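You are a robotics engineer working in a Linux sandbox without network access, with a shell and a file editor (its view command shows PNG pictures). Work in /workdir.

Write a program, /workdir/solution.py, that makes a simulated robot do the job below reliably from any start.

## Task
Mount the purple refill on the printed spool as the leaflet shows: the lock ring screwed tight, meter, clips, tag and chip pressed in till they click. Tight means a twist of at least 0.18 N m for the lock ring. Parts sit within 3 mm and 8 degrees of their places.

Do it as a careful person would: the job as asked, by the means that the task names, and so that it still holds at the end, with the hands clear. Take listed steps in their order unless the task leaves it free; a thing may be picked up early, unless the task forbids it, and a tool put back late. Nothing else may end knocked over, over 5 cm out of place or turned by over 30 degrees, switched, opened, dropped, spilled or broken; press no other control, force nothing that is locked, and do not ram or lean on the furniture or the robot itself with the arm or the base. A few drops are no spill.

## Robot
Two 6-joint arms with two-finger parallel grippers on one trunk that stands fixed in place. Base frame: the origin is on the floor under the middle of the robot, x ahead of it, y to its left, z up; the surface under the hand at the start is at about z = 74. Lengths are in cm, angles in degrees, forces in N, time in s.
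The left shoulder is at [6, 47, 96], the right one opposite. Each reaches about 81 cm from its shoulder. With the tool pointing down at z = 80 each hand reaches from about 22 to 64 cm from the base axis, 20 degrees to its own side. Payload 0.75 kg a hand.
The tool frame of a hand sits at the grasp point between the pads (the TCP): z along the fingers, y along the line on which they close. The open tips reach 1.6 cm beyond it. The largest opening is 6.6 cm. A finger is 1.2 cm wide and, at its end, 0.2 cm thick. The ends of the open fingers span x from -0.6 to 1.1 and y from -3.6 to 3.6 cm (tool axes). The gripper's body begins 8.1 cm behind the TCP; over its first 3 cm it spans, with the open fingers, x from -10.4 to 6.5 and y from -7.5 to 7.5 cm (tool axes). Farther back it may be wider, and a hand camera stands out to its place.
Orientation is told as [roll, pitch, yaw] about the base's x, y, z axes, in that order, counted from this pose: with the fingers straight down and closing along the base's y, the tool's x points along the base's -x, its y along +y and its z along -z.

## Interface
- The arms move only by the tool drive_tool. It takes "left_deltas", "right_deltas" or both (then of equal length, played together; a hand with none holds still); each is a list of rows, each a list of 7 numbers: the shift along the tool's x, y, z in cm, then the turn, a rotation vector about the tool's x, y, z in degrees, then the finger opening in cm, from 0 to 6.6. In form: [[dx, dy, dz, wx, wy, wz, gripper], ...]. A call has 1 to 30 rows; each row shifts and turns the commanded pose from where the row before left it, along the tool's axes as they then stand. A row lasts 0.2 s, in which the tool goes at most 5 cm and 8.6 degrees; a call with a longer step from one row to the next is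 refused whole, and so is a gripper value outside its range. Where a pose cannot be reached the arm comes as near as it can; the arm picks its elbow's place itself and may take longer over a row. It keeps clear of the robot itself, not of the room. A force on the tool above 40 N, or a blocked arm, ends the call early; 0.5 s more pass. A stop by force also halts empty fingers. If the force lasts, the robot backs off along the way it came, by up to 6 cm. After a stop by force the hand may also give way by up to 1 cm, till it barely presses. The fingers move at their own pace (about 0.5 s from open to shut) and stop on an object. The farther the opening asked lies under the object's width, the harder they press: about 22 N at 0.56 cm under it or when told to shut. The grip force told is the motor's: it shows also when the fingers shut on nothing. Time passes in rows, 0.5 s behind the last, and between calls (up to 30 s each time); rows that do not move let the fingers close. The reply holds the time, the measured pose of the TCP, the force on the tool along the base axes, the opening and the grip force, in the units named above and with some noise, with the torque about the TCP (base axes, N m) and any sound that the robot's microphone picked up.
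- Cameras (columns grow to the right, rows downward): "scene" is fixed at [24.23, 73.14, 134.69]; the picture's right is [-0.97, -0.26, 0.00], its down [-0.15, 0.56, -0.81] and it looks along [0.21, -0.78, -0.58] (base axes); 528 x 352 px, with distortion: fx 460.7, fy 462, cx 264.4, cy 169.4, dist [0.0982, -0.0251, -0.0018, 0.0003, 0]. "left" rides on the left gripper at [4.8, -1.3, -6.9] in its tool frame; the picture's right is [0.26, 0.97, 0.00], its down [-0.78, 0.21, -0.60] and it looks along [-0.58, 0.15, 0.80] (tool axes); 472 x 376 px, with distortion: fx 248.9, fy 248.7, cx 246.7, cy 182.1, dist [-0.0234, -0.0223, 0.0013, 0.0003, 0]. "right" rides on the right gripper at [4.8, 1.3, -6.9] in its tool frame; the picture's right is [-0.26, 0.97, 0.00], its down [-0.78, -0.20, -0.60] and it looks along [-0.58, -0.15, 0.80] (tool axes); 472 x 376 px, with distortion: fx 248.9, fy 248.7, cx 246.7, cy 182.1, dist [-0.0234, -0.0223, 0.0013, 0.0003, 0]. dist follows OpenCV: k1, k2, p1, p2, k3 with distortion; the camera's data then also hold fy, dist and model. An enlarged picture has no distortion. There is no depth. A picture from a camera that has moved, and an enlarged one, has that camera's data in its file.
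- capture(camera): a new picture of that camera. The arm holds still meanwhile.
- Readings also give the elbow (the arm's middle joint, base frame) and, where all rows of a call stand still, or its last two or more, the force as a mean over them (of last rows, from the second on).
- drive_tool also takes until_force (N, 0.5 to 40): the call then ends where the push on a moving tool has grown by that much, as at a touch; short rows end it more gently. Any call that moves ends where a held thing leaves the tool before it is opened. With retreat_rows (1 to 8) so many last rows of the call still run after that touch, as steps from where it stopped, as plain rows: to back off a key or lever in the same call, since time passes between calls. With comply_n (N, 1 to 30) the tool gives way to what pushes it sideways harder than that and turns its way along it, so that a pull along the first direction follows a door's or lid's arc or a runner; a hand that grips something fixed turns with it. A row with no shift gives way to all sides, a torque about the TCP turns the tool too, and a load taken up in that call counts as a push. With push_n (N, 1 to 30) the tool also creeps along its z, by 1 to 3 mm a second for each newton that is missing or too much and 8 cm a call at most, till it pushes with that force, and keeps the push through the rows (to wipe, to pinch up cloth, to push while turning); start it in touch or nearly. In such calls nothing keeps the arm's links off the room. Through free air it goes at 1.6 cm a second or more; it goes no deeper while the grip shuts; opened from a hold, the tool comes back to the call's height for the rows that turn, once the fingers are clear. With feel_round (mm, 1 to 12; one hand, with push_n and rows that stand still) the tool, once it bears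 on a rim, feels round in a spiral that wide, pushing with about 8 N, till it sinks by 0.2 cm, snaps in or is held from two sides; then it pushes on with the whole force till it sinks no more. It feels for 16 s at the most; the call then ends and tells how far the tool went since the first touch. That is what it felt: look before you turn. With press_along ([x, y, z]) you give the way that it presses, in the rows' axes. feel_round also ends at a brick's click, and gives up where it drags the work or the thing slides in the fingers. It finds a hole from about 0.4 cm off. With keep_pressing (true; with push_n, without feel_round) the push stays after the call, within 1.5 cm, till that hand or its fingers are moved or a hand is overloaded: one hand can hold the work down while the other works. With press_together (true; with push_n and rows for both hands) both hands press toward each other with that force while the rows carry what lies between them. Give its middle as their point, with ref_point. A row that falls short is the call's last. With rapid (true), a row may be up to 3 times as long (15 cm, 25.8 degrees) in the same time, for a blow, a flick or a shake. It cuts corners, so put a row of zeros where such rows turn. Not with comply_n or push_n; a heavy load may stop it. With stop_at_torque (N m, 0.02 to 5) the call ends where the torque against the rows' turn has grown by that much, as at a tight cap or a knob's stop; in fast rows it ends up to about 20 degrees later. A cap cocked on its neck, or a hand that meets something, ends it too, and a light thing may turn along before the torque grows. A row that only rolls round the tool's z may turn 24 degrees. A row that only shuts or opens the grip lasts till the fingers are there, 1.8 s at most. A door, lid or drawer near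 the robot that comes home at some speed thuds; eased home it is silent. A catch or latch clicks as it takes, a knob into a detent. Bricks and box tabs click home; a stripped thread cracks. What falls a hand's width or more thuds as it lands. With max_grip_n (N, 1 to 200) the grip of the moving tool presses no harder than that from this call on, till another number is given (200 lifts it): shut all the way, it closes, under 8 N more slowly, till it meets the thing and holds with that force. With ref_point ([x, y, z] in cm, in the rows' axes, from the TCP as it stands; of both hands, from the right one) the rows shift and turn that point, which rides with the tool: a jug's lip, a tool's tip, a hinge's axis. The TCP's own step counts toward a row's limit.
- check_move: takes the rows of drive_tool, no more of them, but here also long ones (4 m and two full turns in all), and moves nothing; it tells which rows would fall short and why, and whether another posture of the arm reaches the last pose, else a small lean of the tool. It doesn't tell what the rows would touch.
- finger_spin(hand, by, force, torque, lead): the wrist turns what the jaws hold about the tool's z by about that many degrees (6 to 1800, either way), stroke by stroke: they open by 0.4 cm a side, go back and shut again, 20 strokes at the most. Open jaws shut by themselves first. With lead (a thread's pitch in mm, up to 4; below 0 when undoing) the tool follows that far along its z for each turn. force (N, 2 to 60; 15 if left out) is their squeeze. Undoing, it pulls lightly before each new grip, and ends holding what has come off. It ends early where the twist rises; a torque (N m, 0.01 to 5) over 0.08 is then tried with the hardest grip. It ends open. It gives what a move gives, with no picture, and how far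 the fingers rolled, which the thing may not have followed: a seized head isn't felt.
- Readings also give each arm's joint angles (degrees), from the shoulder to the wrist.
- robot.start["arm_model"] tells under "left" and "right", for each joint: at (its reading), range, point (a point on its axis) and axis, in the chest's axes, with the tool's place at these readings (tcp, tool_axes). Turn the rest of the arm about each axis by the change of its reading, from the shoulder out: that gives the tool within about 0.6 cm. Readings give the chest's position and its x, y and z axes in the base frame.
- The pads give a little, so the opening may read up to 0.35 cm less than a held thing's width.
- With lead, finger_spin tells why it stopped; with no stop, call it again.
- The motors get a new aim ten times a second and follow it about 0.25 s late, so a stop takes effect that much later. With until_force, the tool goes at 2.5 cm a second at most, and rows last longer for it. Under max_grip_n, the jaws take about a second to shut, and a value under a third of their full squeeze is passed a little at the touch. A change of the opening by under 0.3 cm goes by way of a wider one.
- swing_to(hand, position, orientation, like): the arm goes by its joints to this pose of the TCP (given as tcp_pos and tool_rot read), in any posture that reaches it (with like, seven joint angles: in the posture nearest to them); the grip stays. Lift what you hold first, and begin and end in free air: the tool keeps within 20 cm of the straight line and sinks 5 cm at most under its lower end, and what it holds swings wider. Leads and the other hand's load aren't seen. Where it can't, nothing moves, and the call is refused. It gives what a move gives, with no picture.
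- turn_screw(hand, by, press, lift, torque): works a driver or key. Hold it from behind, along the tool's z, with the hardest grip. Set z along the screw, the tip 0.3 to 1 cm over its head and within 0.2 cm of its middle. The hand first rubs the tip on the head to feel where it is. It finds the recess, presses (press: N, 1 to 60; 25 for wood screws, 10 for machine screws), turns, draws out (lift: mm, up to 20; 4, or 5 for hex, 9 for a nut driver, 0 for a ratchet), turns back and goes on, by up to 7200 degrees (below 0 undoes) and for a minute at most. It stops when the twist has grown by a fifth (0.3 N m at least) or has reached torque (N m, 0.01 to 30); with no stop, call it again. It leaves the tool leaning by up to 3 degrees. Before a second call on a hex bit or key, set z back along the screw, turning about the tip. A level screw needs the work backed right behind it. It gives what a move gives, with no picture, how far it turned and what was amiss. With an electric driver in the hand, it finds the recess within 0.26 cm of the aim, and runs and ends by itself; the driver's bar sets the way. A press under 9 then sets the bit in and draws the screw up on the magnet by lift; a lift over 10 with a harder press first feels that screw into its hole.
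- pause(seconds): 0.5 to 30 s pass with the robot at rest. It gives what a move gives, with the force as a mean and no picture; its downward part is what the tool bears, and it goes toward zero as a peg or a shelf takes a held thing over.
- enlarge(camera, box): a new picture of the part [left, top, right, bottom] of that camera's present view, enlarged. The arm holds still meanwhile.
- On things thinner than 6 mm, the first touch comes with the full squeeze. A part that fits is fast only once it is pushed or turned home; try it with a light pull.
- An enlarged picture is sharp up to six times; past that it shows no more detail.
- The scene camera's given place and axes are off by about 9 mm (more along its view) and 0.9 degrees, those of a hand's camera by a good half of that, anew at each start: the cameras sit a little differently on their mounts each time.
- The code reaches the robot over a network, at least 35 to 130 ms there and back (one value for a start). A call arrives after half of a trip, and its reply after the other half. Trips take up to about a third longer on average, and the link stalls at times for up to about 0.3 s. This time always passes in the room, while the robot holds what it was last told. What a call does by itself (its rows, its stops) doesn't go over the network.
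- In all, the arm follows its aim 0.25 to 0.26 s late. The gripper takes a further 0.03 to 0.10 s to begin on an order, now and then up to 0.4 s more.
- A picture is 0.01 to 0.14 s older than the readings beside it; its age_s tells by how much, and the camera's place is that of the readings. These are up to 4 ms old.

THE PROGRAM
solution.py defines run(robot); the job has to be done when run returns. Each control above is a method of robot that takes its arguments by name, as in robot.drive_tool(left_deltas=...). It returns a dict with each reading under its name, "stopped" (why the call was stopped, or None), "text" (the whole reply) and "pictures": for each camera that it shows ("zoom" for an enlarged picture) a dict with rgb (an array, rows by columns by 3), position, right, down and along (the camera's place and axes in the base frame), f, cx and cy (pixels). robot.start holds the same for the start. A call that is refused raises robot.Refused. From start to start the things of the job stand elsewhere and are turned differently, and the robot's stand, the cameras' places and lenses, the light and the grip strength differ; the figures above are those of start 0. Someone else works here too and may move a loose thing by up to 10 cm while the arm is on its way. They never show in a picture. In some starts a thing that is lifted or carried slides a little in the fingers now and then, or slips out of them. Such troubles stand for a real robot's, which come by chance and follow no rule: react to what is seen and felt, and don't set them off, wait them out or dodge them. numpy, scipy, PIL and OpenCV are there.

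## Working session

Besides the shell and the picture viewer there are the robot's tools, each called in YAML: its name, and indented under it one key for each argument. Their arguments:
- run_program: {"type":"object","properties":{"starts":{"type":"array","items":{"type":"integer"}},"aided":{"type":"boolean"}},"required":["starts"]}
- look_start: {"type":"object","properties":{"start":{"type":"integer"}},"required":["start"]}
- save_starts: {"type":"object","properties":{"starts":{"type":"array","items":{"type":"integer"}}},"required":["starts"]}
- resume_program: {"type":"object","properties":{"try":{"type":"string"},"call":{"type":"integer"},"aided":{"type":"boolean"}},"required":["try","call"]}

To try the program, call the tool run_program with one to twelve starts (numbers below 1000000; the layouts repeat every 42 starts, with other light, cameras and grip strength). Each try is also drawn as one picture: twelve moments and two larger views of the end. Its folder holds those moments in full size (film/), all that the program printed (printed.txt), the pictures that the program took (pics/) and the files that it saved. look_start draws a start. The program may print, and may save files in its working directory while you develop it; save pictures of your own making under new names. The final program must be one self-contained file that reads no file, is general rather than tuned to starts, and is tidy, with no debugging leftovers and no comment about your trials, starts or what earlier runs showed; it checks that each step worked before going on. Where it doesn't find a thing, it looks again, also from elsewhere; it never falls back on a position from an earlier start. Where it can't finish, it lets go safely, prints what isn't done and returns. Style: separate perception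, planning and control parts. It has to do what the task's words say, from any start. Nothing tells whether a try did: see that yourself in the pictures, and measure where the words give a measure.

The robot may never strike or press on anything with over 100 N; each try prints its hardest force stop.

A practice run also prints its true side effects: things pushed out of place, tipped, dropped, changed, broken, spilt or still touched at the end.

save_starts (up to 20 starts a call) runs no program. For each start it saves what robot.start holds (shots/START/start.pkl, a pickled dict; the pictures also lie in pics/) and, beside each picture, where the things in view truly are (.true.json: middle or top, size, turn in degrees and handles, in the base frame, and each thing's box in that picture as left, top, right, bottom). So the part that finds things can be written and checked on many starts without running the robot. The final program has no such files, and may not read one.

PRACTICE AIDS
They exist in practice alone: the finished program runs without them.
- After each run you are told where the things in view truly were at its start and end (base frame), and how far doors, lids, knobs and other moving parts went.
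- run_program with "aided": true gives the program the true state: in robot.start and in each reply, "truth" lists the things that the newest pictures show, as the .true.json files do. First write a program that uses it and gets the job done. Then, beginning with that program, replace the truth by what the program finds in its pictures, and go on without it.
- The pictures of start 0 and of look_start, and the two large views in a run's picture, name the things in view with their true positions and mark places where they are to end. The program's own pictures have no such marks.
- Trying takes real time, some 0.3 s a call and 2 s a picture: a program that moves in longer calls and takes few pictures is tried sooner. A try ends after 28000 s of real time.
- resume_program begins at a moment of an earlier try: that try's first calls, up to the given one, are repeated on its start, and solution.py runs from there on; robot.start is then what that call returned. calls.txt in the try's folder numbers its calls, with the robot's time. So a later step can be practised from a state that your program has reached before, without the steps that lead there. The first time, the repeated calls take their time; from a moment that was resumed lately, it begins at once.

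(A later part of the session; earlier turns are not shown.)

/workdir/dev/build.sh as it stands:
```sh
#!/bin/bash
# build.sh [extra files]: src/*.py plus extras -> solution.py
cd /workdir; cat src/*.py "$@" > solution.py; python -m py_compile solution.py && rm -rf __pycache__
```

resume_program:
  try: "056_start130"
  call: 471
  aided: true

```text
start 130: the program ran to its end; ended at 686 s after 26 calls; force stops 0; side effects: none; picture: runs/059_start130/film.png
truly, at the start (base frame, cm): spool hub middle [52.5, 16.9, 77.5], turned -90.0 degrees; refill coil middle [51.1, 33.9, 76.1], turned -160.0 degrees; spool flange middle [57.6, -0.9, 74.6], turned -107.0 degrees; desiccant pod middle [38.3, 33.5, 76.8], turned -91.0 degrees; lock ring middle [33.2, 6.5, 74.6], turned -92.0 degrees; humidity meter middle [63.5, 33.1, 74.8], turned 172.0 degrees; filament clip middle [40.7, 3.3, 74.6], turned -19.0 degrees; filament clip middle [45.7, -8.3, 74.6], turned -63.0 degrees; material tag middle [42.2, 14.5, 74.6], turned -136.0 degrees; colour chip middle [42.2, 22.8, 74.6], turned 136.0 degrees; blue pulley middle [47.0, 48.0, 74.8], turned 90.0 degrees; brown mailer right inner wall middle [42.3, 57.9, 74.1], turned to -0.0 degrees (shut 90.0, open 0.0); brown mailer right wall top middle [42.3, 61.2, 74.1], turned to -0.0 degrees (shut 90.0, open 0.0); folded blue t-shirt middle [65.0, -29.8, 77.1], turned -89.0 degrees; folded blue t-shirt middle [65.8, -29.3, 75.0], turned -91.0 degrees
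truly, at the end (base frame, cm): spool hub middle [42.2, 18.1, 77.5], turned 177.0 degrees; refill coil middle [42.3, 18.0, 76.5], turned 92.0 degrees; spool flange middle [42.3, 18.1, 79.2], turned 176.0 degrees; desiccant pod middle [38.3, 33.5, 76.8], turned -91.0 degrees; lock ring middle [42.2, 18.1, 80.4], turned -177.0 degrees; humidity meter middle [63.5, 33.1, 74.8], turned 172.0 degrees; filament clip middle [40.7, 3.3, 74.6], turned -19.0 degrees; material tag middle [34.2, 38.3, 74.6], turned -120.0 degrees; colour chip middle [42.2, 38.3, 74.6], turned 180.0 degrees; blue pulley middle [47.0, 48.0, 74.8], turned 90.0 degrees; leaflet middle [80.2, 23.4, 87.3], turned -96.0 degrees; brown mailer right inner wall middle [42.3, 57.9, 74.1], turned to -0.0 degrees (shut 90.0, open 0.0); brown mailer right wall top middle [42.3, 61.2, 74.1], turned to -0.0 degrees (shut 90.0, open 0.0); folded blue t-shirt middle [65.0, -29.8, 77.1], turned -89.0 degrees
truly, parts that move: brown mailer right inner wall turns from 90 (shut) to 0 (open) degrees: -0 at the start, -0 to -0 on the way, -0 at the end; brown mailer right wall top turns from 90 (shut) to 0 (open) degrees: -0 at the start, -0 to -0 on the way, -0 at the end
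{'ring': (85.0, [42.7, 17.4, 80.4]), 'ange': (78.0, [42.7, 17.4, 79.2]), ' hub': (78.0, [42.7, 17.4, 77.5])}
Tz 0.0 F [1.4, -1.4, 4.8] pos [42.73, 17.2, 81.98] open 5.89 None None
Tz 0.13 F [-1.6, 0.2, 2.5] pos [42.61, 16.99, 81.98] open 5.89 None None
Tz 0.26 F [-0.8, -0.6, 7.3] pos [42.66, 17.03, 81.97] open 5.89 None None
Tz 0.28 F [1.1, -0.2, 12.3] pos [42.62, 17.02, 81.94] open 5.89 None None
Tz 0.27 F [-1.4, -0.3, 11.8] pos [42.58, 17.08, 81.76] open 5.92 None None
Tz 0.26 F [2.2, -0.9, 13.1] pos [42.39, 17.2, 81.44] open 5.92 None None
Tz 0.29 F [1.3, -0.8, 11.2] pos [42.09, 17.37, 80.89] open 5.83 None None
Tz 0.29 F [0.8, 1.2, 11.6] pos [42.04, 17.41, 80.76] open 5.83 None None
Tz 0.33 F [-0.7, 0.6, 11.5] pos [41.98, 17.52, 80.63] open 5.83 None None
Tz 0.3 F [-2.0, 1.1, 13.4] pos [42.0, 17.57, 80.59] open 5.83 None None
Tz 0.29 F [0.2, 0.8, 13.3] pos [42.16, 17.7, 80.58] open 5.83 None None
Tz 0.3 F [-2.2, 4.8, 11.8] pos [42.37, 17.99, 80.59] open 5.83 None None
Tz 0.27 F [-2.5, 4.4, 12.3] pos [42.5, 18.08, 80.59] open 5.83 None None
Tz 0.29 F [-1.9, 4.5, 10.6] pos [42.54, 18.11, 80.6] open 5.83 None None
Tz 0.22 F [0.1, 4.3, 10.8] pos [42.55, 18.07, 80.61] open 5.83 None None
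Tz 0.29 F [2.2, 0.0, 13.7] pos [42.53, 18.0, 80.6] open 5.83 None None
Tz 0.3 F [0.6, 1.6, 11.8] pos [42.49, 17.93, 80.58] open 5.83 None None
Tz 0.18 F [0.4, 0.8, 7.2] pos [42.47, 17.9, 80.56] open 5.83 None None
Tz 0.23 F [1.5, 0.5, 10.1] pos [42.45, 17.88, 80.55] open 5.83 None None
Tz 0.01 F [-2.0, 1.3, -0.3] pos [42.46, 17.89, 80.56] open 5.83 None None
tight: True
{'ring': (-178.0, [42.2, 18.1, 80.4]), 'ange': (175.0, [42.2, 18.1, 79.2]), ' hub': (175.0, [42.2, 18.1, 77.6])}
Tz -0.05 F [-0.8, 0.0, 1.1] pos [42.5, 17.88, 80.59] open 6.61 None None
{'ring': (-178.0, [42.3, 18.0, 80.4]), 'ange': (176.0, [42.3, 18.0, 79.2]), ' hub': (176.0, [42.3, 18.0, 77.5])}
Tz 0.0 F [0.0, 0.8, -2.1] pos [42.08, 18.1, 82.36] open 6.61 None None
{'ring': (-177.0, [42.2, 18.1, 80.4]), 'ange': (176.0, [42.3, 18.1, 79.2]), ' hub': (177.0, [42.2, 18.1, 77.5])}
```

```bash
cd /workdir && grep -n "^def way" -A32 src/40_planning.py; grep -n "def release" -A8 src/70_handling.py
```

```text
310:def way(layout, arm, goal, held=None):
311-    """Tool poses that lead to the goal with hand and load clear of things. A load is kept as low as can be."""
312-    start, count = arm.tool, 24
313-    points = np.concatenate(hand_points(max(arm.opening, arm.grip), arm.mount))
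314-    lowest = min(start[2, 3], goal[2, 3])
315-    if held:
316-        radius = held.part.radius
317-        foot = np.concatenate([arc(share * radius, 0, count=16)[:, :3] for share in (0.1, 0.6, 1)])
318-        points = np.r_[points, apply(inverse(start) @ held.place, foot)]
319-    elif gap(start, goal) > 8:
320-        lowest = max(lowest, layout.table + HUB_HEIGHT + 4)
321-    line, levels = arm.between(start, goal, count), lowest + np.arange(16)
322-    paths = np.array([[drawn_in(arm, shift(z=level - tool[2, 3]) @ tool) for tool in line] for level in levels])
323-    swept = moved_points(paths.reshape(-1, 4, 4), points)
324-    room = np.minimum(layout.clearance(swept, [held]).min(1), swept[..., 2].min(1) - layout.table)
325-    needed = np.minimum(room, 1.4).reshape(len(levels), -1).round(1).argmax(0)
326-    level = needed.max()
327-    if not held:
328-        return [drawn_in(arm, shift(z=max(levels[level] - end[2, 3], 0)) @ end) for end in (start, goal)] + [goal]
329-    splits = [(needed[:k + 1].max(), k, needed[k:].max()) for k in range(count + 1)]
330-    first, k, second = min(splits, key=lambda split: split[0] * split[1] + split[2] * (count - split[1]))
331-    if abs(first - second) < 3:
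332-        return [paths[level, 0], paths[level, -1], goal]
333-    return [paths[first, 0], paths[first, k], paths[second, k], paths[second, -1], goal]
334-
335-
336-def choose_rest(layout, arm, held, otherwise):
337-    """The nearest free place where the hand can set down what it holds."""
338-    spots, _ = layout.free_spots(held)
339-    places = np.array([upright(*spot, layout.table, yaw_of(held.place)) for spot in spots]).reshape(-1, 4, 4)
340-    tools = places @ inverse(held.place) @ arm.tool
341-    cost = strain(arm, tools) + layout.crowding(arm, tools, WIDE_OPEN, held)
342-    cost += np.hypot(*(spots - held.place[:2, 3]).T) / 5
164:    def release(self):
165-        """Open the fingers, and lift them clear of the part."""
166-        part, grip, self.held = self.held.part, self.grip, None
167-        self.arm.set_grip(min(grip.width + 1.0, WIDE_OPEN))
168-        self.rise(part.height - grip.height + 2)
169-
170-    def put_down(self, place=None):
171-        """Set the held part down at this place; without one, at the nearest that is free or back where it lay."""
172-        thing = self.held
```

```bash
cd /workdir && dev/build.sh && cp solution.py dev/final_v4.py && diff dev/final_v3.py solution.py | wc -l && awk 'length>120' solution.py | wc -l && grep -c "truth\|pickle\|open(" solution.py; python3 -m pyflakes solution.py 2>&1 | head; ls runs | sed 's/.*start//' | sort -n | uniq | tail -12 | tr '\n' ' '
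```

```text
39
0
0
python3.13: No module named pyflakes
105 107 108 109 112 118 120 125 126 130 142 151 
```

run_program:
  starts: [130,112,210,213,217,221,225,231,236,241,245,249]

```text
start 130: the program ran to its end; ended at 1000 s after 729 calls; force stops 0; side effects: none; picture: runs/060_start130/film.png
truly, at the start (base frame, cm): spool hub middle [52.5, 16.9, 77.5], turned -90.0 degrees; refill coil middle [51.1, 33.9, 76.1], turned -160.0 degrees; spool flange middle [57.6, -0.9, 74.6], turned -107.0 degrees; desiccant pod middle [38.3, 33.5, 76.8], turned -91.0 degrees; lock ring middle [33.2, 6.5, 74.6], turned -92.0 degrees; humidity meter middle [63.5, 33.1, 74.8], turned 172.0 degrees; filament clip middle [40.7, 3.3, 74.6], turned -19.0 degrees; filament clip middle [45.7, -8.3, 74.6], turned -63.0 degrees; material tag middle [42.2, 14.5, 74.6], turned -136.0 degrees; colour chip middle [42.2, 22.8, 74.6], turned 136.0 degrees; blue pulley middle [47.0, 48.0, 74.8], turned 90.0 degrees; brown mailer right inner wall middle [42.3, 57.9, 74.1], turned to -0.0 degrees (shut 90.0, open 0.0); brown mailer right wall top middle [42.3, 61.2, 74.1], turned to -0.0 degrees (shut 90.0, open 0.0); folded blue t-shirt middle [65.0, -29.8, 77.1], turned -89.0 degrees; folded blue t-shirt middle [65.8, -29.3, 75.0], turned -91.0 degrees
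truly, at the end (base frame, cm): spool hub middle [37.7, 21.1, 77.5], turned 81.0 degrees; refill coil middle [37.8, 21.2, 76.5], turned -3.0 degrees; spool flange middle [37.7, 21.1, 79.2], turned 81.0 degrees; desiccant pod middle [37.6, 21.0, 77.2], turned -116.0 degrees; lock ring middle [37.7, 21.1, 80.4], turned 76.0 degrees; humidity meter middle [37.7, 21.1, 81.2], turned 81.0 degrees; filament clip middle [38.7, 27.3, 79.7], turned -99.0 degrees; filament clip middle [36.7, 14.9, 79.7], turned 80.0 degrees; material tag middle [42.3, 20.4, 79.6], turned -98.0 degrees; colour chip middle [33.2, 21.8, 79.6], turned 171.0 degrees; blue pulley middle [47.0, 48.0, 74.8], turned 90.0 degrees; brown mailer right inner wall middle [42.3, 57.9, 74.1], turned to -0.0 degrees (shut 90.0, open 0.0); brown mailer right wall top middle [42.3, 61.2, 74.1], turned to -0.0 degrees (shut 90.0, open 0.0); brown mailer right front ear middle [34.2, 65.8, 74.1], turned to -0.0 degrees (shut 90.0, open 0.0); brown mailer right outer wall middle [42.3, 64.6, 74.1], turned to -0.0 degrees (shut 90.0, open 0.0); brown mailer right back ear middle [50.4, 65.8, 74.1], turned to 0.0 degrees (shut 90.0, open 0.0)
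truly, parts that move: brown mailer right inner wall turns from 90 (shut) to 0 (open) degrees: -0 at the start, -0 to -0 on the way, -0 at the end; brown mailer right wall top turns from 90 (shut) to 0 (open) degrees: -0 at the start, -0 to -0 on the way, -0 at the end; brown mailer right back ear turns from 90 (shut) to 0 (open) degrees: 0 at the start, 0 to 0 on the way, 0 at the end; brown mailer right outer wall turns from 90 (shut) to 0 (open) degrees: -0 at the start, -0 to -0 on the way, -0 at the end; brown mailer right front ear turns from 90 (shut) to 0 (open) degrees: -0 at the start, -0 to -0 on the way, -0 at the end; brown mailer right lid wing turns from 90 (shut) to 0 (open) degrees: 0 at the start, 0 to 0 on the way, 0 at the end
Done: the calibration.
Done: the hub.
Done: the coil.
Done: the flange.
Done: the lock ring.
Done: screwing the lock ring tight.
Done: the pod.
Trouble with the meter: the meter is not where it was.
Done: the meter.
Done: the clip.
Done: the clip.
Done: the tag.
Done: the chip.
The refill is mounted.

start 112: the program ran to its end; ended at 1026 s after 799 calls; force stops 0; side effects: none; picture: runs/060_start112/film.png
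truly, at the start (base frame, cm): spool hub middle [54.7, 5.6, 77.5], turned -76.0 degrees; refill coil middle [55.5, 24.9, 76.1], turned 161.0 degrees; spool flange middle [55.2, -14.0, 74.6], turned -85.0 degrees; desiccant pod middle [35.6, 16.6, 76.8], turned 96.0 degrees; lock ring middle [38.4, -2.0, 74.6], turned -90.0 degrees; humidity meter middle [38.6, 25.3, 74.8], turned -59.0 degrees; filament clip middle [29.4, 0.8, 74.6], turned 42.0 degrees; filament clip middle [30.5, -8.1, 74.6], turned -48.0 degrees; material tag middle [41.4, -8.3, 74.6], turned -17.0 degrees; colour chip middle [43.5, 9.3, 74.6], turned -27.0 degrees; blue pulley middle [47.0, 38.0, 74.8], turned 90.0 degrees; folded blue t-shirt middle [65.0, -39.8, 77.1], turned -89.0 degrees; folded blue t-shirt middle [65.8, -39.3, 75.0], turned -91.0 degrees
truly, at the end (base frame, cm): spool hub middle [37.6, 13.2, 77.5], turned 155.0 degrees; refill coil middle [37.5, 13.1, 76.5], turned -14.0 degrees; spool flange middle [37.6, 13.2, 79.2], turned 155.0 degrees; desiccant pod middle [37.6, 13.1, 77.2], turned 71.0 degrees; lock ring middle [37.6, 13.2, 80.4], turned 104.0 degrees; humidity meter middle [37.6, 13.2, 81.2], turned 155.0 degrees; filament clip middle [31.8, 15.8, 79.7], turned -24.0 degrees; filament clip middle [43.3, 10.5, 79.7], turned -27.0 degrees; material tag middle [39.5, 17.3, 79.6], turned -25.0 degrees; colour chip middle [35.6, 9.0, 79.6], turned -115.0 degrees; brown mailer right inner wall middle [42.3, 47.9, 74.1], turned to -0.0 degrees (shut 90.0, open 0.0); blue pulley middle [47.0, 38.0, 74.8], turned 90.0 degrees; brown mailer right front ear middle [34.2, 55.8, 74.1], turned to -0.0 degrees (shut 90.0, open 0.0); brown mailer right wall top middle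 [42.3, 51.2, 74.1], turned to -0.0 degrees (shut 90.0, open 0.0); brown mailer right outer wall middle [42.3, 54.6, 74.1], turned to -0.0 degrees (shut 90.0, open 0.0); brown mailer right back ear middle [50.3, 55.8, 74.1], turned to 0.0 degrees (shut 90.0, open 0.0)
truly, parts that move: brown mailer right inner wall turns from 90 (shut) to 0 (open) degrees: -0 at the start, -0 to -0 on the way, -0 at the end; brown mailer right wall top turns from 90 (shut) to 0 (open) degrees: -0 at the start, -0 to -0 on the way, -0 at the end; brown mailer right outer wall turns from 90 (shut) to 0 (open) degrees: -0 at the start, -0 to -0 on the way, -0 at the end; brown mailer right back ear turns from 90 (shut) to 0 (open) degrees: 0 at the start, 0 to 0 on the way, 0 at the end; brown mailer right front ear turns from 90 (shut) to 0 (open) degrees: -0 at the start, -0 to -0 on the way, -0 at the end; brown mailer right lid wing turns from 90 (shut) to 0 (open) degrees: 0 at the start, 0 to 0 on the way, 0 at the end
Done: the calibration.
Done: the hub.
Done: the coil.
Done: the flange.
Done: the lock ring.
Done: screwing the lock ring tight.
Done: the pod.
Trouble with the meter: the meter slipped out of the fingers.
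Trouble with the meter: the meter is not where it was.
Done: the meter.
Done: the clip.
Done: the clip.
Done: the tag.
Done: the chip.
The refill is mounted.

start 210: the program ran to its end; ended at 989 s after 765 calls; force stops 0; side effects: none; picture: runs/060_start210/film.png
truly, at the start (base frame, cm): spool hub middle [52.0, 6.0, 77.5], turned -90.0 degrees; refill coil middle [52.8, 22.8, 76.1], turned 47.0 degrees; spool flange middle [50.2, -13.6, 74.6], turned -157.0 degrees; desiccant pod middle [63.0, -0.3, 76.8], turned 153.0 degrees; lock ring middle [38.2, 6.8, 74.6], turned -112.0 degrees; humidity meter middle [36.6, 26.2, 74.8], turned -157.0 degrees; filament clip middle [32.0, -0.5, 74.6], turned 127.0 degrees; filament clip middle [34.5, -18.6, 74.6], turned -36.0 degrees; material tag middle [33.1, 14.5, 74.6], turned -82.0 degrees; colour chip middle [62.6, -6.4, 74.6], turned -146.0 degrees; blue pulley middle [47.0, 38.0, 74.8], turned 90.0 degrees; brown mailer right inner wall middle [42.3, 47.9, 74.1], turned to -0.0 degrees (shut 90.0, open 0.0)
truly, at the end (base frame, cm): spool hub middle [37.8, 25.7, 77.5], turned -61.0 degrees; refill coil middle [37.9, 25.7, 76.5], turned 78.0 degrees; spool flange middle [37.8, 25.7, 79.2], turned -61.0 degrees; desiccant pod middle [37.8, 25.6, 77.2], turned -148.0 degrees; lock ring middle [37.8, 25.7, 80.4], turned -38.0 degrees; humidity meter middle [37.8, 25.7, 81.2], turned 119.0 degrees; filament clip middle [40.9, 20.2, 79.7], turned 119.0 degrees; filament clip middle [34.7, 31.2, 79.7], turned -61.0 degrees; material tag middle [33.8, 23.5, 79.6], turned -61.0 degrees; colour chip middle [41.8, 28.0, 79.6], turned -61.0 degrees; brown mailer right inner wall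 middle [42.3, 47.9, 74.1], turned to -0.0 degrees (shut 90.0, open 0.0); blue pulley middle [47.0, 38.0, 74.8], turned 90.0 degrees; brown mailer right front ear middle [34.2, 55.8, 74.1], turned to -0.0 degrees (shut 90.0, open 0.0); brown mailer right wall top middle [42.3, 51.2, 74.1], turned to -0.0 degrees (shut 90.0, open 0.0); brown mailer right outer wall middle [42.3, 54.6, 74.1], turned to -0.0 degrees (shut 90.0, open 0.0); brown mailer right back ear middle [50.4, 55.8, 74.1], turned to 0.0 degrees (shut 90.0, open 0.0)
truly, parts that move: brown mailer right inner wall turns from 90 (shut) to 0 (open) degrees: -0 at the start, -0 to -0 on the way, -0 at the end; brown mailer right wall top turns from 90 (shut) to 0 (open) degrees: -0 at the start, -0 to -0 on the way, -0 at the end; brown mailer right outer wall turns from 90 (shut) to 0 (open) degrees: -0 at the start, -0 to -0 on the way, -0 at the end; brown mailer right back ear turns from 90 (shut) to 0 (open) degrees: 0 at the start, 0 to 0 on the way, 0 at the end; brown mailer right front ear turns from 90 (shut) to 0 (open) degrees: -0 at the start, -0 to -0 on the way, -0 at the end; brown mailer right lid wing turns from 90 (shut) to 0 (open) degrees: 0 at the start, 0 to 0 on the way, 0 at the end
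Done: the calibration.
Trouble with the hub: the hub is not where it was.
Done: the hub.
Done: the coil.
Done: the flange.
Done: the lock ring.
Done: screwing the lock ring tight.
Done: the pod.
Done: the meter.
Done: the clip.
Done: the clip.
Done: the tag.
Done: the chip.
The refill is mounted.

start 213: the program ran to its end; ended at 940 s after 701 calls; force stops 0; side effects: none; picture: runs/060_start213/film.png
truly, at the start (base frame, cm): spool hub middle [57.6, 7.6, 77.5], turned 172.0 degrees; refill coil middle [58.9, 30.2, 76.1], turned 7.0 degrees; spool flange middle [55.8, -10.6, 74.6], turned -180.0 degrees; desiccant pod middle [32.3, 19.3, 76.8], turned -102.0 degrees; lock ring middle [35.2, -2.7, 74.6], turned -85.0 degrees; humidity meter middle [38.8, 18.5, 74.8], turned -4.0 degrees; filament clip middle [41.0, -7.7, 74.6], turned 141.0 degrees; filament clip middle [45.8, 2.2, 74.6], turned 174.0 degrees; material tag middle [44.5, 18.1, 74.6], turned -105.0 degrees; colour chip middle [37.6, 4.3, 74.6], turned 108.0 degrees; blue pulley middle [47.0, 43.0, 74.8], turned 90.0 degrees
truly, at the end (base frame, cm): spool hub middle [38.7, 30.2, 77.5], turned 141.0 degrees; refill coil middle [38.6, 30.2, 76.5], turned -37.0 degrees; spool flange middle [38.7, 30.2, 79.2], turned 141.0 degrees; desiccant pod middle [38.6, 30.1, 77.2], turned -145.0 degrees; lock ring middle [38.7, 30.2, 80.4], turned -150.0 degrees; humidity meter middle [38.7, 30.2, 81.2], turned -39.0 degrees; filament clip middle [43.5, 26.2, 79.7], turned 141.0 degrees; filament clip middle [33.8, 34.2, 79.7], turned 141.0 degrees; material tag middle [41.6, 33.8, 79.6], turned -39.0 degrees; colour chip middle [35.8, 26.6, 79.6], turned -129.0 degrees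; blue pulley middle [47.0, 43.0, 74.8], turned 90.0 degrees; brown mailer right inner wall middle [42.3, 52.9, 74.1], turned to -0.0 degrees (shut 90.0, open 0.0); brown mailer right wall top middle [42.3, 56.2, 74.1], turned to -0.0 degrees (shut 90.0, open 0.0); brown mailer right front ear middle [34.2, 60.8, 74.1], turned to -0.0 degrees (shut 90.0, open 0.0); brown mailer right outer wall middle [42.3, 59.6, 74.1], turned to -0.0 degrees (shut 90.0, open 0.0); brown mailer front wall middle [34.1, 71.5, 74.1], turned to 0.0 degrees (shut 90.0, open 0.0)
truly, parts that move: brown mailer right inner wall turns from 90 (shut) to 0 (open) degrees: -0 at the start, -0 to -0 on the way, -0 at the end; brown mailer right wall top turns from 90 (shut) to 0 (open) degrees: -0 at the start, -0 to -0 on the way, -0 at the end; brown mailer right outer wall turns from 90 (shut) to 0 (open) degrees: -0 at the start, -0 to -0 on the way, -0 at the end; brown mailer right front ear turns from 90 (shut) to 0 (open) degrees: -0 at the start, -0 to -0 on the way, -0 at the end; brown mailer right lid wing turns from 90 (shut) to 0 (open) degrees: 0 at the start, 0 to 0 on the way, 0 at the end; brown mailer right back ear turns from 90 (shut) to 0 (open) degrees: 0 at the start, 0 to 0 on the way, 0 at the end; brown mailer front wall turns from 90 (shut) to 0 (open) degrees: 0 at the start, 0 to 0 on the way, 0 at the end
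Done: the calibration.
Done: the hub.
Trouble with the coil: the coil is not where it was.
Done: the coil.
Done: the flange.
Done: the lock ring.
Done: screwing the lock ring tight.
Done: the pod.
Done: the meter.
Done: the clip.
Done: the clip.
Done: the tag.
Done: the chip.
The refill is mounted.

start 217: the program ran to its end; ended at 1175 s after 815 calls; force stops 0; side effects: none; picture: runs/060_start217/film.png
truly, at the start (base frame, cm): spool hub middle [55.3, 0.1, 77.5], turned -81.0 degrees; refill coil middle [56.9, 19.0, 76.1], turned 120.0 degrees; spool flange middle [58.9, -19.2, 74.6], turned -127.0 degrees; desiccant pod middle [44.3, 17.9, 76.8], turned -2.0 degrees; lock ring middle [39.7, -1.7, 74.6], turned -96.0 degrees; humidity meter middle [37.3, 17.0, 74.8], turned 130.0 degrees; filament clip middle [42.9, -23.3, 74.6], turned -80.0 degrees; filament clip middle [40.8, 10.1, 74.6], turned 47.0 degrees; material tag middle [46.4, -19.4, 74.6], turned 81.0 degrees; colour chip middle [39.0, -14.7, 74.6], turned 52.0 degrees; folded blue t-shirt middle [70.0, -44.8, 77.1], turned -89.0 degrees; folded blue t-shirt middle [70.8, -44.3, 75.0], turned -91.0 degrees; blue pulley middle [52.0, 33.0, 74.8], turned 90.0 degrees
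truly, at the end (base frame, cm): spool hub middle [42.6, 16.8, 77.5], turned 21.0 degrees; refill coil middle [42.6, 16.9, 76.5], turned -129.0 degrees; spool flange middle [42.6, 16.8, 79.2], turned 21.0 degrees; desiccant pod middle [42.5, 16.8, 77.2], turned -12.0 degrees; lock ring middle [42.6, 16.8, 80.4], turned -46.0 degrees; humidity meter middle [42.6, 16.8, 81.2], turned -160.0 degrees; filament clip middle [36.7, 14.6, 79.7], turned 22.0 degrees; filament clip middle [48.5, 19.1, 79.7], turned 21.0 degrees; material tag middle [44.2, 12.5, 79.6], turned 20.0 degrees; colour chip middle [40.9, 21.1, 79.6], turned 111.0 degrees; brown mailer right front ear middle [39.2, 50.8, 74.1], turned to -0.0 degrees (shut 90.0, open 0.0); brown mailer right inner wall middle [47.3, 42.9, 74.1], turned to -0.0 degrees (shut 90.0, open 0.0); brown mailer right wall top middle [47.3, 46.2, 74.1], turned to -0.0 degrees (shut 90.0, open 0.0); brown mailer right outer wall middle [47.3, 49.6, 74.1], turned to -0.0 degrees (shut 90.0, open 0.0); blue pulley middle [52.0, 33.0, 74.8], turned 90.0 degrees; brown mailer front wall middle [39.1, 61.5, 74.1], turned to 0.0 degrees (shut 90.0, open 0.0)
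truly, parts that move: brown mailer right inner wall turns from 90 (shut) to 0 (open) degrees: -0 at the start, -0 to -0 on the way, -0 at the end; brown mailer right wall top turns from 90 (shut) to 0 (open) degrees: -0 at the start, -0 to -0 on the way, -0 at the end; brown mailer right outer wall turns from 90 (shut) to 0 (open) degrees: -0 at the start, -0 to -0 on the way, -0 at the end; brown mailer right front ear turns from 90 (shut) to 0 (open) degrees: -0 at the start, -0 to -0 on the way, -0 at the end; brown mailer right back ear turns from 90 (shut) to 0 (open) degrees: 0 at the start, 0 to 0 on the way, 0 at the end; brown mailer front wall turns from 90 (shut) to 0 (open) degrees: 0 at the start, 0 to 0 on the way, 0 at the end; brown mailer right lid wing turns from 90 (shut) to 0 (open) degrees: 0 at the start, 0 to 0 on the way, 0 at the end
Done: the calibration.
Done: the hub.
Done: the coil.
Done: the flange.
Done: the lock ring.
Done: screwing the lock ring tight.
Done: the pod.
Done: the meter.
Done: the clip.
Done: the clip.
Done: the tag.
Done: the chip.
The refill is mounted.

start 221: the program ran to its end; ended at 836 s after 596 calls; force stops 0; side effects: none; picture: runs/060_start221/film.png
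truly, at the start (base frame, cm): spool hub middle [51.4, 16.4, 77.5], turned -68.0 degrees; refill coil middle [47.1, 35.9, 76.1], turned 155.0 degrees; spool flange middle [45.4, -2.5, 74.6], turned 5.0 degrees; desiccant pod middle [33.7, 29.3, 76.8], turned -56.0 degrees; lock ring middle [32.3, 8.4, 74.6], turned -111.0 degrees; humidity meter middle [33.5, 18.3, 74.8], turned -12.0 degrees; filament clip middle [25.7, 12.4, 74.6], turned 147.0 degrees; filament clip middle [27.0, -0.4, 74.6], turned -107.0 degrees; material tag middle [32.2, 1.5, 74.6], turned 39.0 degrees; colour chip middle [34.6, -3.7, 74.6], turned -60.0 degrees; blue pulley middle [42.0, 48.0, 74.8], turned 90.0 degrees; brown mailer right inner wall middle [37.3, 57.9, 74.1], turned to -0.0 degrees (shut 90.0, open 0.0); leaflet middle [76.4, 18.1, 87.3], turned -102.0 degrees; brown mailer right wall top middle [37.3, 61.2, 74.1], turned to -0.0 degrees (shut 90.0, open 0.0)
truly, at the end (base frame, cm): spool hub middle [46.9, 21.4, 77.5], turned -81.0 degrees; refill coil middle [47.0, 21.4, 76.5], turned 89.0 degrees; spool flange middle [46.9, 21.4, 79.2], turned -81.0 degrees; desiccant pod middle [46.8, 21.5, 77.2], turned -76.0 degrees; lock ring middle [46.9, 21.4, 80.4], turned -132.0 degrees; humidity meter middle [46.9, 21.4, 81.2], turned -81.0 degrees; filament clip middle [47.9, 15.2, 79.7], turned 99.0 degrees; filament clip middle [45.9, 27.6, 79.7], turned -80.0 degrees; material tag middle [42.4, 20.7, 79.6], turned 99.0 degrees; colour chip middle [51.4, 22.1, 79.6], turned 9.0 degrees; blue pulley middle [42.0, 48.0, 74.8], turned 90.0 degrees; brown mailer right inner wall middle [37.3, 57.9, 74.1], turned to -0.0 degrees (shut 90.0, open 0.0); brown mailer right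 wall top middle [37.3, 61.2, 74.1], turned to -0.0 degrees (shut 90.0, open 0.0); brown mailer right front ear middle [29.2, 65.8, 74.1], turned to -0.0 degrees (shut 90.0, open 0.0); brown mailer right outer wall middle [37.3, 64.6, 74.1], turned to -0.0 degrees (shut 90.0, open 0.0); folded blue t-shirt middle [60.0, -29.8, 77.1], turned -89.0 degrees
truly, parts that move: brown mailer right inner wall turns from 90 (shut) to 0 (open) degrees: -0 at the start, -0 to -0 on the way, -0 at the end; brown mailer right wall top turns from 90 (shut) to 0 (open) degrees: -0 at the start, -0 to -0 on the way, -0 at the end; brown mailer right outer wall turns from 90 (shut) to 0 (open) degrees: -0 at the start, -0 to -0 on the way, -0 at the end; brown mailer right back ear turns from 90 (shut) to 0 (open) degrees: 0 at the start, 0 to 0 on the way, 0 at the end; brown mailer right front ear turns from 90 (shut) to 0 (open) degrees: -0 at the start, -0 to -0 on the way, -0 at the end; brown mailer right lid wing turns from 90 (shut) to 0 (open) degrees: 0 at the start, 0 to 0 on the way, 0 at the end
Done: the calibration.
Done: the hub.
Done: the coil.
Done: the flange.
Done: the lock ring.
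Done: screwing the lock ring tight.
Done: the pod.
Done: the meter.
Done: the clip.
Done: the clip.
Done: the tag.
Trouble with the chip: the chip is not where it was.
Done: the chip.
The refill is mounted.

start 225: the program ran to its end; ended at 793 s after 575 calls; force stops 0; side effects: none; picture: runs/060_start225/film.png
truly, at the start (base frame, cm): spool hub middle [48.4, 17.5, 77.5], turned -97.0 degrees; refill coil middle [41.7, 33.5, 76.1], turned -97.0 degrees; spool flange middle [45.4, -1.3, 74.6], turned -19.0 degrees; desiccant pod middle [29.3, 24.3, 76.8], turned -101.0 degrees; lock ring middle [31.3, 12.8, 74.6], turned -70.0 degrees; humidity meter middle [30.9, 48.8, 74.8], turned -135.0 degrees; filament clip middle [34.9, 21.2, 74.6], turned -37.0 degrees; filament clip middle [30.6, -3.8, 74.6], turned 92.0 degrees; material tag middle [27.9, 0.7, 74.6], turned -135.0 degrees; colour chip middle [32.9, 1.6, 74.6], turned -132.0 degrees; blue pulley middle [42.0, 48.0, 74.8], turned 90.0 degrees; folded blue t-shirt middle [60.0, -29.8, 77.1], turned -89.0 degrees; folded blue t-shirt middle [60.8, -29.3, 75.0], turned -91.0 degrees; leaflet middle [75.5, 25.5, 87.3], turned -97.0 degrees
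truly, at the end (base frame, cm): spool hub middle [48.5, 19.6, 77.5], turned -23.0 degrees; refill coil middle [48.5, 19.7, 76.5], turned -28.0 degrees; spool flange middle [48.5, 19.6, 79.2], turned -23.0 degrees; desiccant pod middle [48.4, 19.7, 77.2], turned -108.0 degrees; lock ring middle [48.5, 19.6, 80.4], turned -16.0 degrees; humidity meter middle [48.5, 19.6, 81.2], turned 157.0 degrees; filament clip middle [54.3, 17.2, 79.7], turned -23.0 degrees; filament clip middle [42.7, 22.1, 79.7], turned 158.0 degrees; material tag middle [46.7, 15.4, 79.6], turned 157.0 degrees; colour chip middle [50.3, 23.9, 79.6], turned 157.0 degrees; blue pulley middle [42.0, 48.0, 74.8], turned 90.0 degrees; brown mailer right inner wall middle [37.3, 57.9, 74.1], turned to -0.0 degrees (shut 90.0, open 0.0); brown mailer right wall top middle [37.3, 61.2, 74.1], turned to -0.0 degrees (shut 90.0, open 0.0); brown mailer right front ear middle [29.2, 65.8, 74.1], turned to -0.0 degrees (shut 90.0, open 0.0); brown mailer right outer wall middle [37.3, 64.6, 74.1], turned to -0.0 degrees (shut 90.0, open 0.0); folded blue t-shirt middle [60.0, -29.8, 77.1], turned -89.0 degrees
truly, parts that move: brown mailer right inner wall turns from 90 (shut) to 0 (open) degrees: -0 at the start, -0 to -0 on the way, -0 at the end; brown mailer right wall top turns from 90 (shut) to 0 (open) degrees: -0 at the start, -0 to -0 on the way, -0 at the end; brown mailer right outer wall turns from 90 (shut) to 0 (open) degrees: -0 at the start, -0 to -0 on the way, -0 at the end; brown mailer right front ear turns from 90 (shut) to 0 (open) degrees: -0 at the start, -0 to -0 on the way, -0 at the end; brown mailer right back ear turns from 90 (shut) to 0 (open) degrees: 0 at the start, 0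 to 0 on the way, 0 at the end; brown mailer right lid wing turns from 90 (shut) to 0 (open) degrees: 0 at the start, 0 to 0 on the way, 0 at the end
Done: the calibration.
Done: the hub.
Done: the coil.
Done: the flange.
Done: the lock ring.
Done: screwing the lock ring tight.
Done: the pod.
Done: the meter.
Done: the clip.
Done: the clip.
Done: the tag.
Done: the chip.
The refill is mounted.

start 231: the program ran to its end; ended at 918 s after 644 calls; force stops 0; side effects: none; picture: runs/060_start231/film.png
truly, at the start (base frame, cm): spool hub middle [48.6, 0.5, 77.5], turned 95.0 degrees; refill coil middle [50.3, 21.5, 76.1], turned -177.0 degrees; spool flange middle [45.2, -17.7, 74.6], turned 94.0 degrees; desiccant pod middle [40.1, 17.9, 76.8], turned 62.0 degrees; lock ring middle [31.0, -3.2, 74.6], turned -83.0 degrees; humidity meter middle [29.6, 23.7, 74.8], turned -178.0 degrees; filament clip middle [40.2, 11.6, 74.6], turned -177.0 degrees; filament clip middle [38.2, 24.8, 74.6], turned -123.0 degrees; material tag middle [33.2, 8.0, 74.6], turned -74.0 degrees; colour chip middle [25.4, -2.8, 74.6], turned -95.0 degrees; blue pulley middle [42.0, 33.0, 74.8], turned 90.0 degrees; brown mailer right inner wall middle [37.3, 42.9, 74.1], turned to -0.0 degrees (shut 90.0, open 0.0); brown mailer right wall top middle [37.3, 46.2, 74.1], turned to -0.0 degrees (shut 90.0, open 0.0); leaflet middle [75.1, 10.7, 87.3], turned -85.0 degrees
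truly, at the end (base frame, cm): spool hub middle [35.3, -4.3, 77.5], turned 119.0 degrees; refill coil middle [35.3, -4.3, 76.5], turned 137.0 degrees; spool flange middle [35.3, -4.3, 79.2], turned 119.0 degrees; desiccant pod middle [35.2, -4.4, 77.2], turned 45.0 degrees; lock ring middle [35.3, -4.3, 80.4], turned -38.0 degrees; humidity meter middle [35.3, -4.3, 81.2], turned 119.0 degrees; filament clip middle [32.3, 1.2, 79.7], turned 119.0 degrees; filament clip middle [38.4, -9.8, 79.7], turned -61.0 degrees; material tag middle [39.3, -2.1, 79.6], turned -61.0 degrees; colour chip middle [31.3, -6.5, 79.6], turned -61.0 degrees; brown mailer right inner wall middle [37.3, 42.9, 74.1], turned to -0.0 degrees (shut 90.0, open 0.0); brown mailer right front ear middle [29.2, 50.8, 74.1], turned to -0.0 degrees (shut 90.0, open 0.0); brown mailer right wall top middle [37.3, 46.2, 74.1], turned to -0.0 degrees (shut 90.0, open 0.0); blue pulley middle [42.0, 33.0, 74.8], turned 90.0 degrees; brown mailer right outer wall middle [37.3, 49.6, 74.1], turned to -0.0 degrees (shut 90.0, open 0.0); brown mailer right back ear middle [45.4, 50.8, 74.1], turned to 0.0 degrees (shut 90.0, open 0.0)
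truly, parts that move: brown mailer right inner wall turns from 90 (shut) to 0 (open) degrees: -0 at the start, -0 to -0 on the way, -0 at the end; brown mailer right wall top turns from 90 (shut) to 0 (open) degrees: -0 at the start, -0 to -0 on the way, -0 at the end; brown mailer right outer wall turns from 90 (shut) to 0 (open) degrees: -0 at the start, -0 to -0 on the way, -0 at the end; brown mailer right back ear turns from 90 (shut) to 0 (open) degrees: 0 at the start, 0 to 0 on the way, 0 at the end; brown mailer right front ear turns from 90 (shut) to 0 (open) degrees: -0 at the start, -0 to -0 on the way, -0 at the end; brown mailer right lid wing turns from 90 (shut) to 0 (open) degrees: 0 at the start, 0 to 0 on the way, 0 at the end
Done: the calibration.
Done: the hub.
Done: the coil.
Done: the flange.
Done: the lock ring.
Done: screwing the lock ring tight.
Done: the pod.
Done: the meter.
Done: the clip.
Trouble with the clip: the clip is not where it was.
Done: the clip.
Done: the tag.
Done: the chip.
The refill is mounted.

start 236: the program ran to its end; ended at 822 s after 619 calls; force stops 0; side effects: none; picture: runs/060_start236/film.png
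truly, at the start (base frame, cm): spool hub middle [52.7, 13.7, 77.5], turned 76.0 degrees; refill coil middle [50.8, 31.7, 76.1], turned -82.0 degrees; spool flange middle [51.8, -5.3, 74.6], turned 164.0 degrees; desiccant pod middle [31.5, 21.4, 76.8], turned -152.0 degrees; lock ring middle [30.1, 1.7, 74.6], turned -89.0 degrees; humidity meter middle [35.4, 34.8, 74.8], turned -80.0 degrees; filament clip middle [25.6, 38.0, 74.6], turned 52.0 degrees; filament clip middle [31.6, -5.2, 74.6], turned 115.0 degrees; material tag middle [33.7, 13.3, 74.6], turned -7.0 degrees; colour chip middle [40.1, 11.5, 74.6], turned 13.0 degrees; blue pulley middle [42.0, 43.0, 74.8], turned 90.0 degrees; brown mailer right inner wall middle [37.3, 52.9, 74.1], turned to -0.0 degrees (shut 90.0, open 0.0); brown mailer right wall top middle [37.3, 56.2, 74.1], turned to -0.0 degrees (shut 90.0, open 0.0); brown mailer right outer wall middle [37.3, 59.6, 74.1], turned to -0.0 degrees (shut 90.0, open 0.0); brown mailer right back ear middle [45.3, 60.8, 74.1], turned to 0.0 degrees (shut 90.0, open 0.0); brown mailer right front ear middle [29.2, 60.8, 74.1], turned to -0.0 degrees (shut 90.0, open 0.0)
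truly, at the end (base frame, cm): spool hub middle [45.8, 18.3, 77.5], turned -76.0 degrees; refill coil middle [45.8, 18.3, 76.5], turned 97.0 degrees; spool flange middle [45.8, 18.3, 79.2], turned -77.0 degrees; desiccant pod middle [45.7, 18.3, 77.2], turned -125.0 degrees; lock ring middle [45.8, 18.3, 80.4], turned 141.0 degrees; humidity meter middle [45.8, 18.3, 81.2], turned -77.0 degrees; filament clip middle [44.3, 24.4, 79.7], turned 103.0 degrees; filament clip middle [47.2, 12.2, 79.7], turned 103.0 degrees; material tag middle [41.3, 17.2, 79.6], turned 103.0 degrees; colour chip middle [50.2, 19.3, 79.6], turned 104.0 degrees; blue pulley middle [42.0, 43.0, 74.8], turned 90.0 degrees; brown mailer right inner wall middle [37.3, 52.9, 74.1], turned to -0.0 degrees (shut 90.0, open 0.0); brown mailer right wall top middle [37.3, 56.2, 74.1], turned to -0.0 degrees (shut 90.0, open 0.0); brown mailer right front ear middle [29.2, 60.8, 74.1], turned to -0.0 degrees (shut 90.0, open 0.0); brown mailer right outer wall middle [37.3, 59.6, 74.1], turned to -0.0 degrees (shut 90.0, open 0.0); brown mailer right back ear middle [45.3, 60.8, 74.1], turned to 0.0 degrees (shut 90.0, open 0.0)
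truly, parts that move: brown mailer right inner wall turns from 90 (shut) to 0 (open) degrees: -0 at the start, -0 to -0 on the way, -0 at the end; brown mailer right wall top turns from 90 (shut) to 0 (open) degrees: -0 at the start, -0 to -0 on the way, -0 at the end; brown mailer right outer wall turns from 90 (shut) to 0 (open) degrees: -0 at the start, -0 to -0 on the way, -0 at the end; brown mailer right back ear turns from 90 (shut) to 0 (open) degrees: 0 at the start, 0 to 0 on the way, 0 at the end; brown mailer right front ear turns from 90 (shut) to 0 (open) degrees: -0 at the start, -0 to -0 on the way, -0 at the end; brown mailer right lid wing turns from 90 (shut) to 0 (open) degrees: 0 at the start, 0 to 0 on the way, 0 at the end
Done: the calibration.
Done: the hub.
Done: the coil.
Done: the flange.
Done: the lock ring.
Done: screwing the lock ring tight.
Done: the pod.
Done: the meter.
Done: the clip.
Done: the clip.
Done: the tag.
Done: the chip.
The refill is mounted.

start 241: the program ran to its end; ended at 884 s after 649 calls; force stops 0; side effects: none; picture: runs/060_start241/film.png
truly, at the start (base frame, cm): spool hub middle [46.5, 7.5, 77.5], turned -92.0 degrees; refill coil middle [53.5, 23.1, 76.1], turned 11.0 degrees; spool flange middle [47.3, -16.7, 74.6], turned 101.0 degrees; desiccant pod middle [41.2, 18.5, 76.8], turned -9.0 degrees; lock ring middle [32.7, -11.6, 74.6], turned -51.0 degrees; humidity meter middle [27.1, 25.3, 74.8], turned 83.0 degrees; filament clip middle [34.1, 18.5, 74.6], turned -48.0 degrees; filament clip middle [31.5, 14.4, 74.6], turned -92.0 degrees; material tag middle [42.9, -5.5, 74.6], turned 19.0 degrees; colour chip middle [25.5, -3.1, 74.6], turned -137.0 degrees;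 blue pulley middle [42.0, 33.0, 74.8], turned 90.0 degrees; brown mailer right inner wall middle [37.3, 42.9, 74.1], turned to -0.0 degrees (shut 90.0, open 0.0)
truly, at the end (base frame, cm): spool hub middle [35.7, 6.5, 77.5], turned 13.0 degrees; refill coil middle [35.6, 6.6, 76.5], turned 101.0 degrees; spool flange middle [35.7, 6.5, 79.2], turned 13.0 degrees; desiccant pod middle [35.7, 6.6, 77.2], turned 19.0 degrees; lock ring middle [35.7, 6.5, 80.4], turned 112.0 degrees; humidity meter middle [35.7, 6.5, 81.2], turned 12.0 degrees; filament clip middle [41.9, 7.8, 79.7], turned 12.0 degrees; filament clip middle [29.6, 5.1, 79.7], turned 12.0 degrees; material tag middle [36.7, 2.0, 79.6], turned 13.0 degrees; colour chip middle [34.7, 11.0, 79.6], turned -167.0 degrees; brown mailer right inner wall middle [37.3, 42.9, 74.1], turned to -0.0 degrees (shut 90.0, open 0.0); brown mailer right wall top middle [37.3, 46.2, 74.1], turned to -0.0 degrees (shut 90.0, open 0.0); brown mailer right front ear middle [29.2, 50.8, 74.1], turned to -0.0 degrees (shut 90.0, open 0.0); blue pulley middle [42.0, 33.0, 74.8], turned 90.0 degrees; brown mailer right outer wall middle [37.3, 49.6, 74.1], turned to -0.0 degrees (shut 90.0, open 0.0); brown mailer right back ear middle [45.4, 50.8, 74.1], turned to 0.0 degrees (shut 90.0, open 0.0)
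truly, parts that move: brown mailer right inner wall turns from 90 (shut) to 0 (open) degrees: -0 at the start, -0 to -0 on the way, -0 at the end; brown mailer right wall top turns from 90 (shut) to 0 (open) degrees: -0 at the start, -0 to -0 on the way, -0 at the end; brown mailer right outer wall turns from 90 (shut) to 0 (open) degrees: -0 at the start, -0 to -0 on the way, -0 at the end; brown mailer right back ear turns from 90 (shut) to 0 (open) degrees: 0 at the start, 0 to 0 on the way, 0 at the end; brown mailer right front ear turns from 90 (shut) to 0 (open) degrees: -0 at the start, -0 to -0 on the way, -0 at the end; brown mailer right lid wing turns from 90 (shut) to 0 (open) degrees: 0 at the start, 0 to 0 on the way, 0 at the end
Done: the calibration.
Done: the hub.
Done: the coil.
Trouble with the flange: the hub is not where it was.
Done: the flange.
Done: the lock ring.
Done: screwing the lock ring tight.
Done: the pod.
Done: the meter.
Done: the clip.
Done: the clip.
Done: the tag.
Done: the chip.
The refill is mounted.

start 245: the program ran to its end; ended at 868 s after 659 calls; force stops 0; side effects: none; picture: runs/060_start245/film.png
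truly, at the start (base frame, cm): spool hub middle [50.7, 7.5, 77.5], turned -72.0 degrees; refill coil middle [55.1, 26.2, 76.1], turned 5.0 degrees; spool flange middle [56.6, -12.1, 74.6], turned -89.0 degrees; desiccant pod middle [34.3, 23.1, 76.8], turned -71.0 degrees; lock ring middle [34.2, 4.7, 74.6], turned -88.0 degrees; humidity meter middle [33.3, 35.5, 74.8], turned 47.0 degrees; filament clip middle [39.3, -0.8, 74.6], turned 111.0 degrees; filament clip middle [46.7, -13.9, 74.6], turned -101.0 degrees; material tag middle [40.8, 18.8, 74.6], turned 0.0 degrees; colour chip middle [40.1, -5.5, 74.6], turned -146.0 degrees; blue pulley middle [47.0, 38.0, 74.8], turned 90.0 degrees; brown mailer right inner wall middle [42.3, 47.9, 74.1], turned to -0.0 degrees (shut 90.0, open 0.0); brown mailer right wall top middle [42.3, 51.2, 74.1], turned to -0.0 degrees (shut 90.0, open 0.0)
truly, at the end (base frame, cm): spool hub middle [43.4, 16.3, 77.5], turned -62.0 degrees; refill coil middle [43.4, 16.3, 76.5], turned 4.0 degrees; spool flange middle [43.4, 16.3, 79.2], turned -62.0 degrees; desiccant pod middle [43.3, 16.3, 77.2], turned -88.0 degrees; lock ring middle [43.4, 16.3, 80.4], turned -84.0 degrees; humidity meter middle [43.4, 16.3, 81.2], turned -63.0 degrees; filament clip middle [46.3, 10.7, 79.7], turned 117.0 degrees; filament clip middle [40.4, 21.9, 79.7], turned -63.0 degrees; material tag middle [39.3, 14.2, 79.6], turned 118.0 degrees; colour chip middle [47.4, 18.4, 79.6], turned -62.0 degrees; brown mailer right inner wall middle [42.3, 47.9, 74.1], turned to -0.0 degrees (shut 90.0, open 0.0); blue pulley middle [47.0, 38.0, 74.8], turned 90.0 degrees; brown mailer right front ear middle [34.2, 55.8, 74.1], turned to -0.0 degrees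 (shut 90.0, open 0.0); brown mailer right wall top middle [42.3, 51.2, 74.1], turned to -0.0 degrees (shut 90.0, open 0.0); brown mailer right outer wall middle [42.3, 54.6, 74.1], turned to -0.0 degrees (shut 90.0, open 0.0); brown mailer right back ear middle [50.4, 55.8, 74.1], turned to 0.0 degrees (shut 90.0, open 0.0)
truly, parts that move: brown mailer right inner wall turns from 90 (shut) to 0 (open) degrees: -0 at the start, -0 to -0 on the way, -0 at the end; brown mailer right wall top turns from 90 (shut) to 0 (open) degrees: -0 at the start, -0 to -0 on the way, -0 at the end; brown mailer right outer wall turns from 90 (shut) to 0 (open) degrees: -0 at the start, -0 to -0 on the way, -0 at the end; brown mailer right back ear turns from 90 (shut) to 0 (open) degrees: 0 at the start, 0 to 0 on the way, 0 at the end; brown mailer right front ear turns from 90 (shut) to 0 (open) degrees: -0 at the start, -0 to -0 on the way, -0 at the end
Done: the calibration.
Done: the hub.
Done: the coil.
Done: the flange.
Done: the lock ring.
Done: screwing the lock ring tight.
Done: the pod.
Done: the meter.
Done: the clip.
Done: the clip.
Done: the tag.
Done: the chip.
The refill is mounted.

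start 249: the program ran to its end; ended at 744 s after 552 calls; force stops 0; side effects: none; picture: runs/060_start249/film.png
truly, at the start (base frame, cm): spool hub middle [48.6, 17.0, 77.5], turned -103.0 degrees; refill coil middle [50.6, 36.1, 76.1], turned 86.0 degrees; spool flange middle [53.1, -1.2, 74.6], turned 176.0 degrees; desiccant pod middle [28.8, 30.4, 76.8], turned -170.0 degrees; lock ring middle [27.3, 20.5, 74.6], turned -99.0 degrees; humidity meter middle [38.9, 32.9, 74.8], turned -109.0 degrees; filament clip middle [27.5, -7.9, 74.6], turned -95.0 degrees; filament clip middle [39.2, -7.5, 74.6], turned -133.0 degrees; material tag middle [36.6, 15.6, 74.6], turned 62.0 degrees; colour chip middle [35.0, 11.6, 74.6], turned 154.0 degrees; blue pulley middle [42.0, 48.0, 74.8], turned 90.0 degrees
truly, at the end (base frame, cm): spool hub middle [48.4, 18.1, 77.5], turned 17.0 degrees; refill coil middle [48.3, 18.1, 76.5], turned -136.0 degrees; spool flange middle [48.4, 18.1, 79.2], turned 17.0 degrees; desiccant pod middle [48.5, 18.0, 77.2], turned -123.0 degrees; lock ring middle [48.4, 18.1, 80.4], turned -20.0 degrees; humidity meter middle [48.4, 18.1, 81.2], turned -163.0 degrees; filament clip middle [42.3, 16.2, 79.7], turned 17.0 degrees; filament clip middle [54.4, 19.9, 79.7], turned -164.0 degrees; material tag middle [49.7, 13.7, 79.6], turned 16.0 degrees; colour chip middle [47.0, 22.5, 79.6], turned -163.0 degrees; blue pulley middle [42.0, 48.0, 74.8], turned 90.0 degrees; brown mailer right inner wall middle [37.3, 57.9, 74.1], turned to -0.0 degrees (shut 90.0, open 0.0); brown mailer right wall top middle [37.3, 61.2, 74.1], turned to -0.0 degrees (shut 90.0, open 0.0); brown mailer right front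 ear middle [29.2, 65.8, 74.1], turned to -0.0 degrees (shut 90.0, open 0.0); brown mailer right outer wall middle [37.3, 64.6, 74.1], turned to -0.0 degrees (shut 90.0, open 0.0); folded blue t-shirt middle [60.0, -29.8, 77.1], turned -89.0 degrees
truly, parts that move: brown mailer right inner wall turns from 90 (shut) to 0 (open) degrees: -0 at the start, -0 to -0 on the way, -0 at the end; brown mailer right wall top turns from 90 (shut) to 0 (open) degrees: -0 at the start, -0 to -0 on the way, -0 at the end; brown mailer right outer wall turns from 90 (shut) to 0 (open) degrees: -0 at the start, -0 to -0 on the way, -0 at the end; brown mailer right back ear turns from 90 (shut) to 0 (open) degrees: 0 at the start, 0 to 0 on the way, 0 at the end; brown mailer right front ear turns from 90 (shut) to 0 (open) degrees: -0 at the start, -0 to -0 on the way, -0 at the end; brown mailer right lid wing turns from 90 (shut) to 0 (open) degrees: 0 at the start, 0 to 0 on the way, 0 at the end
Done: the calibration.
Done: the hub.
Done: the coil.
Done: the flange.
Done: the lock ring.
Done: screwing the lock ring tight.
Done: the pod.
Done: the meter.
Done: the clip.
Done: the clip.
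Done: the tag.
Done: the chip.
The refill is mounted.
```

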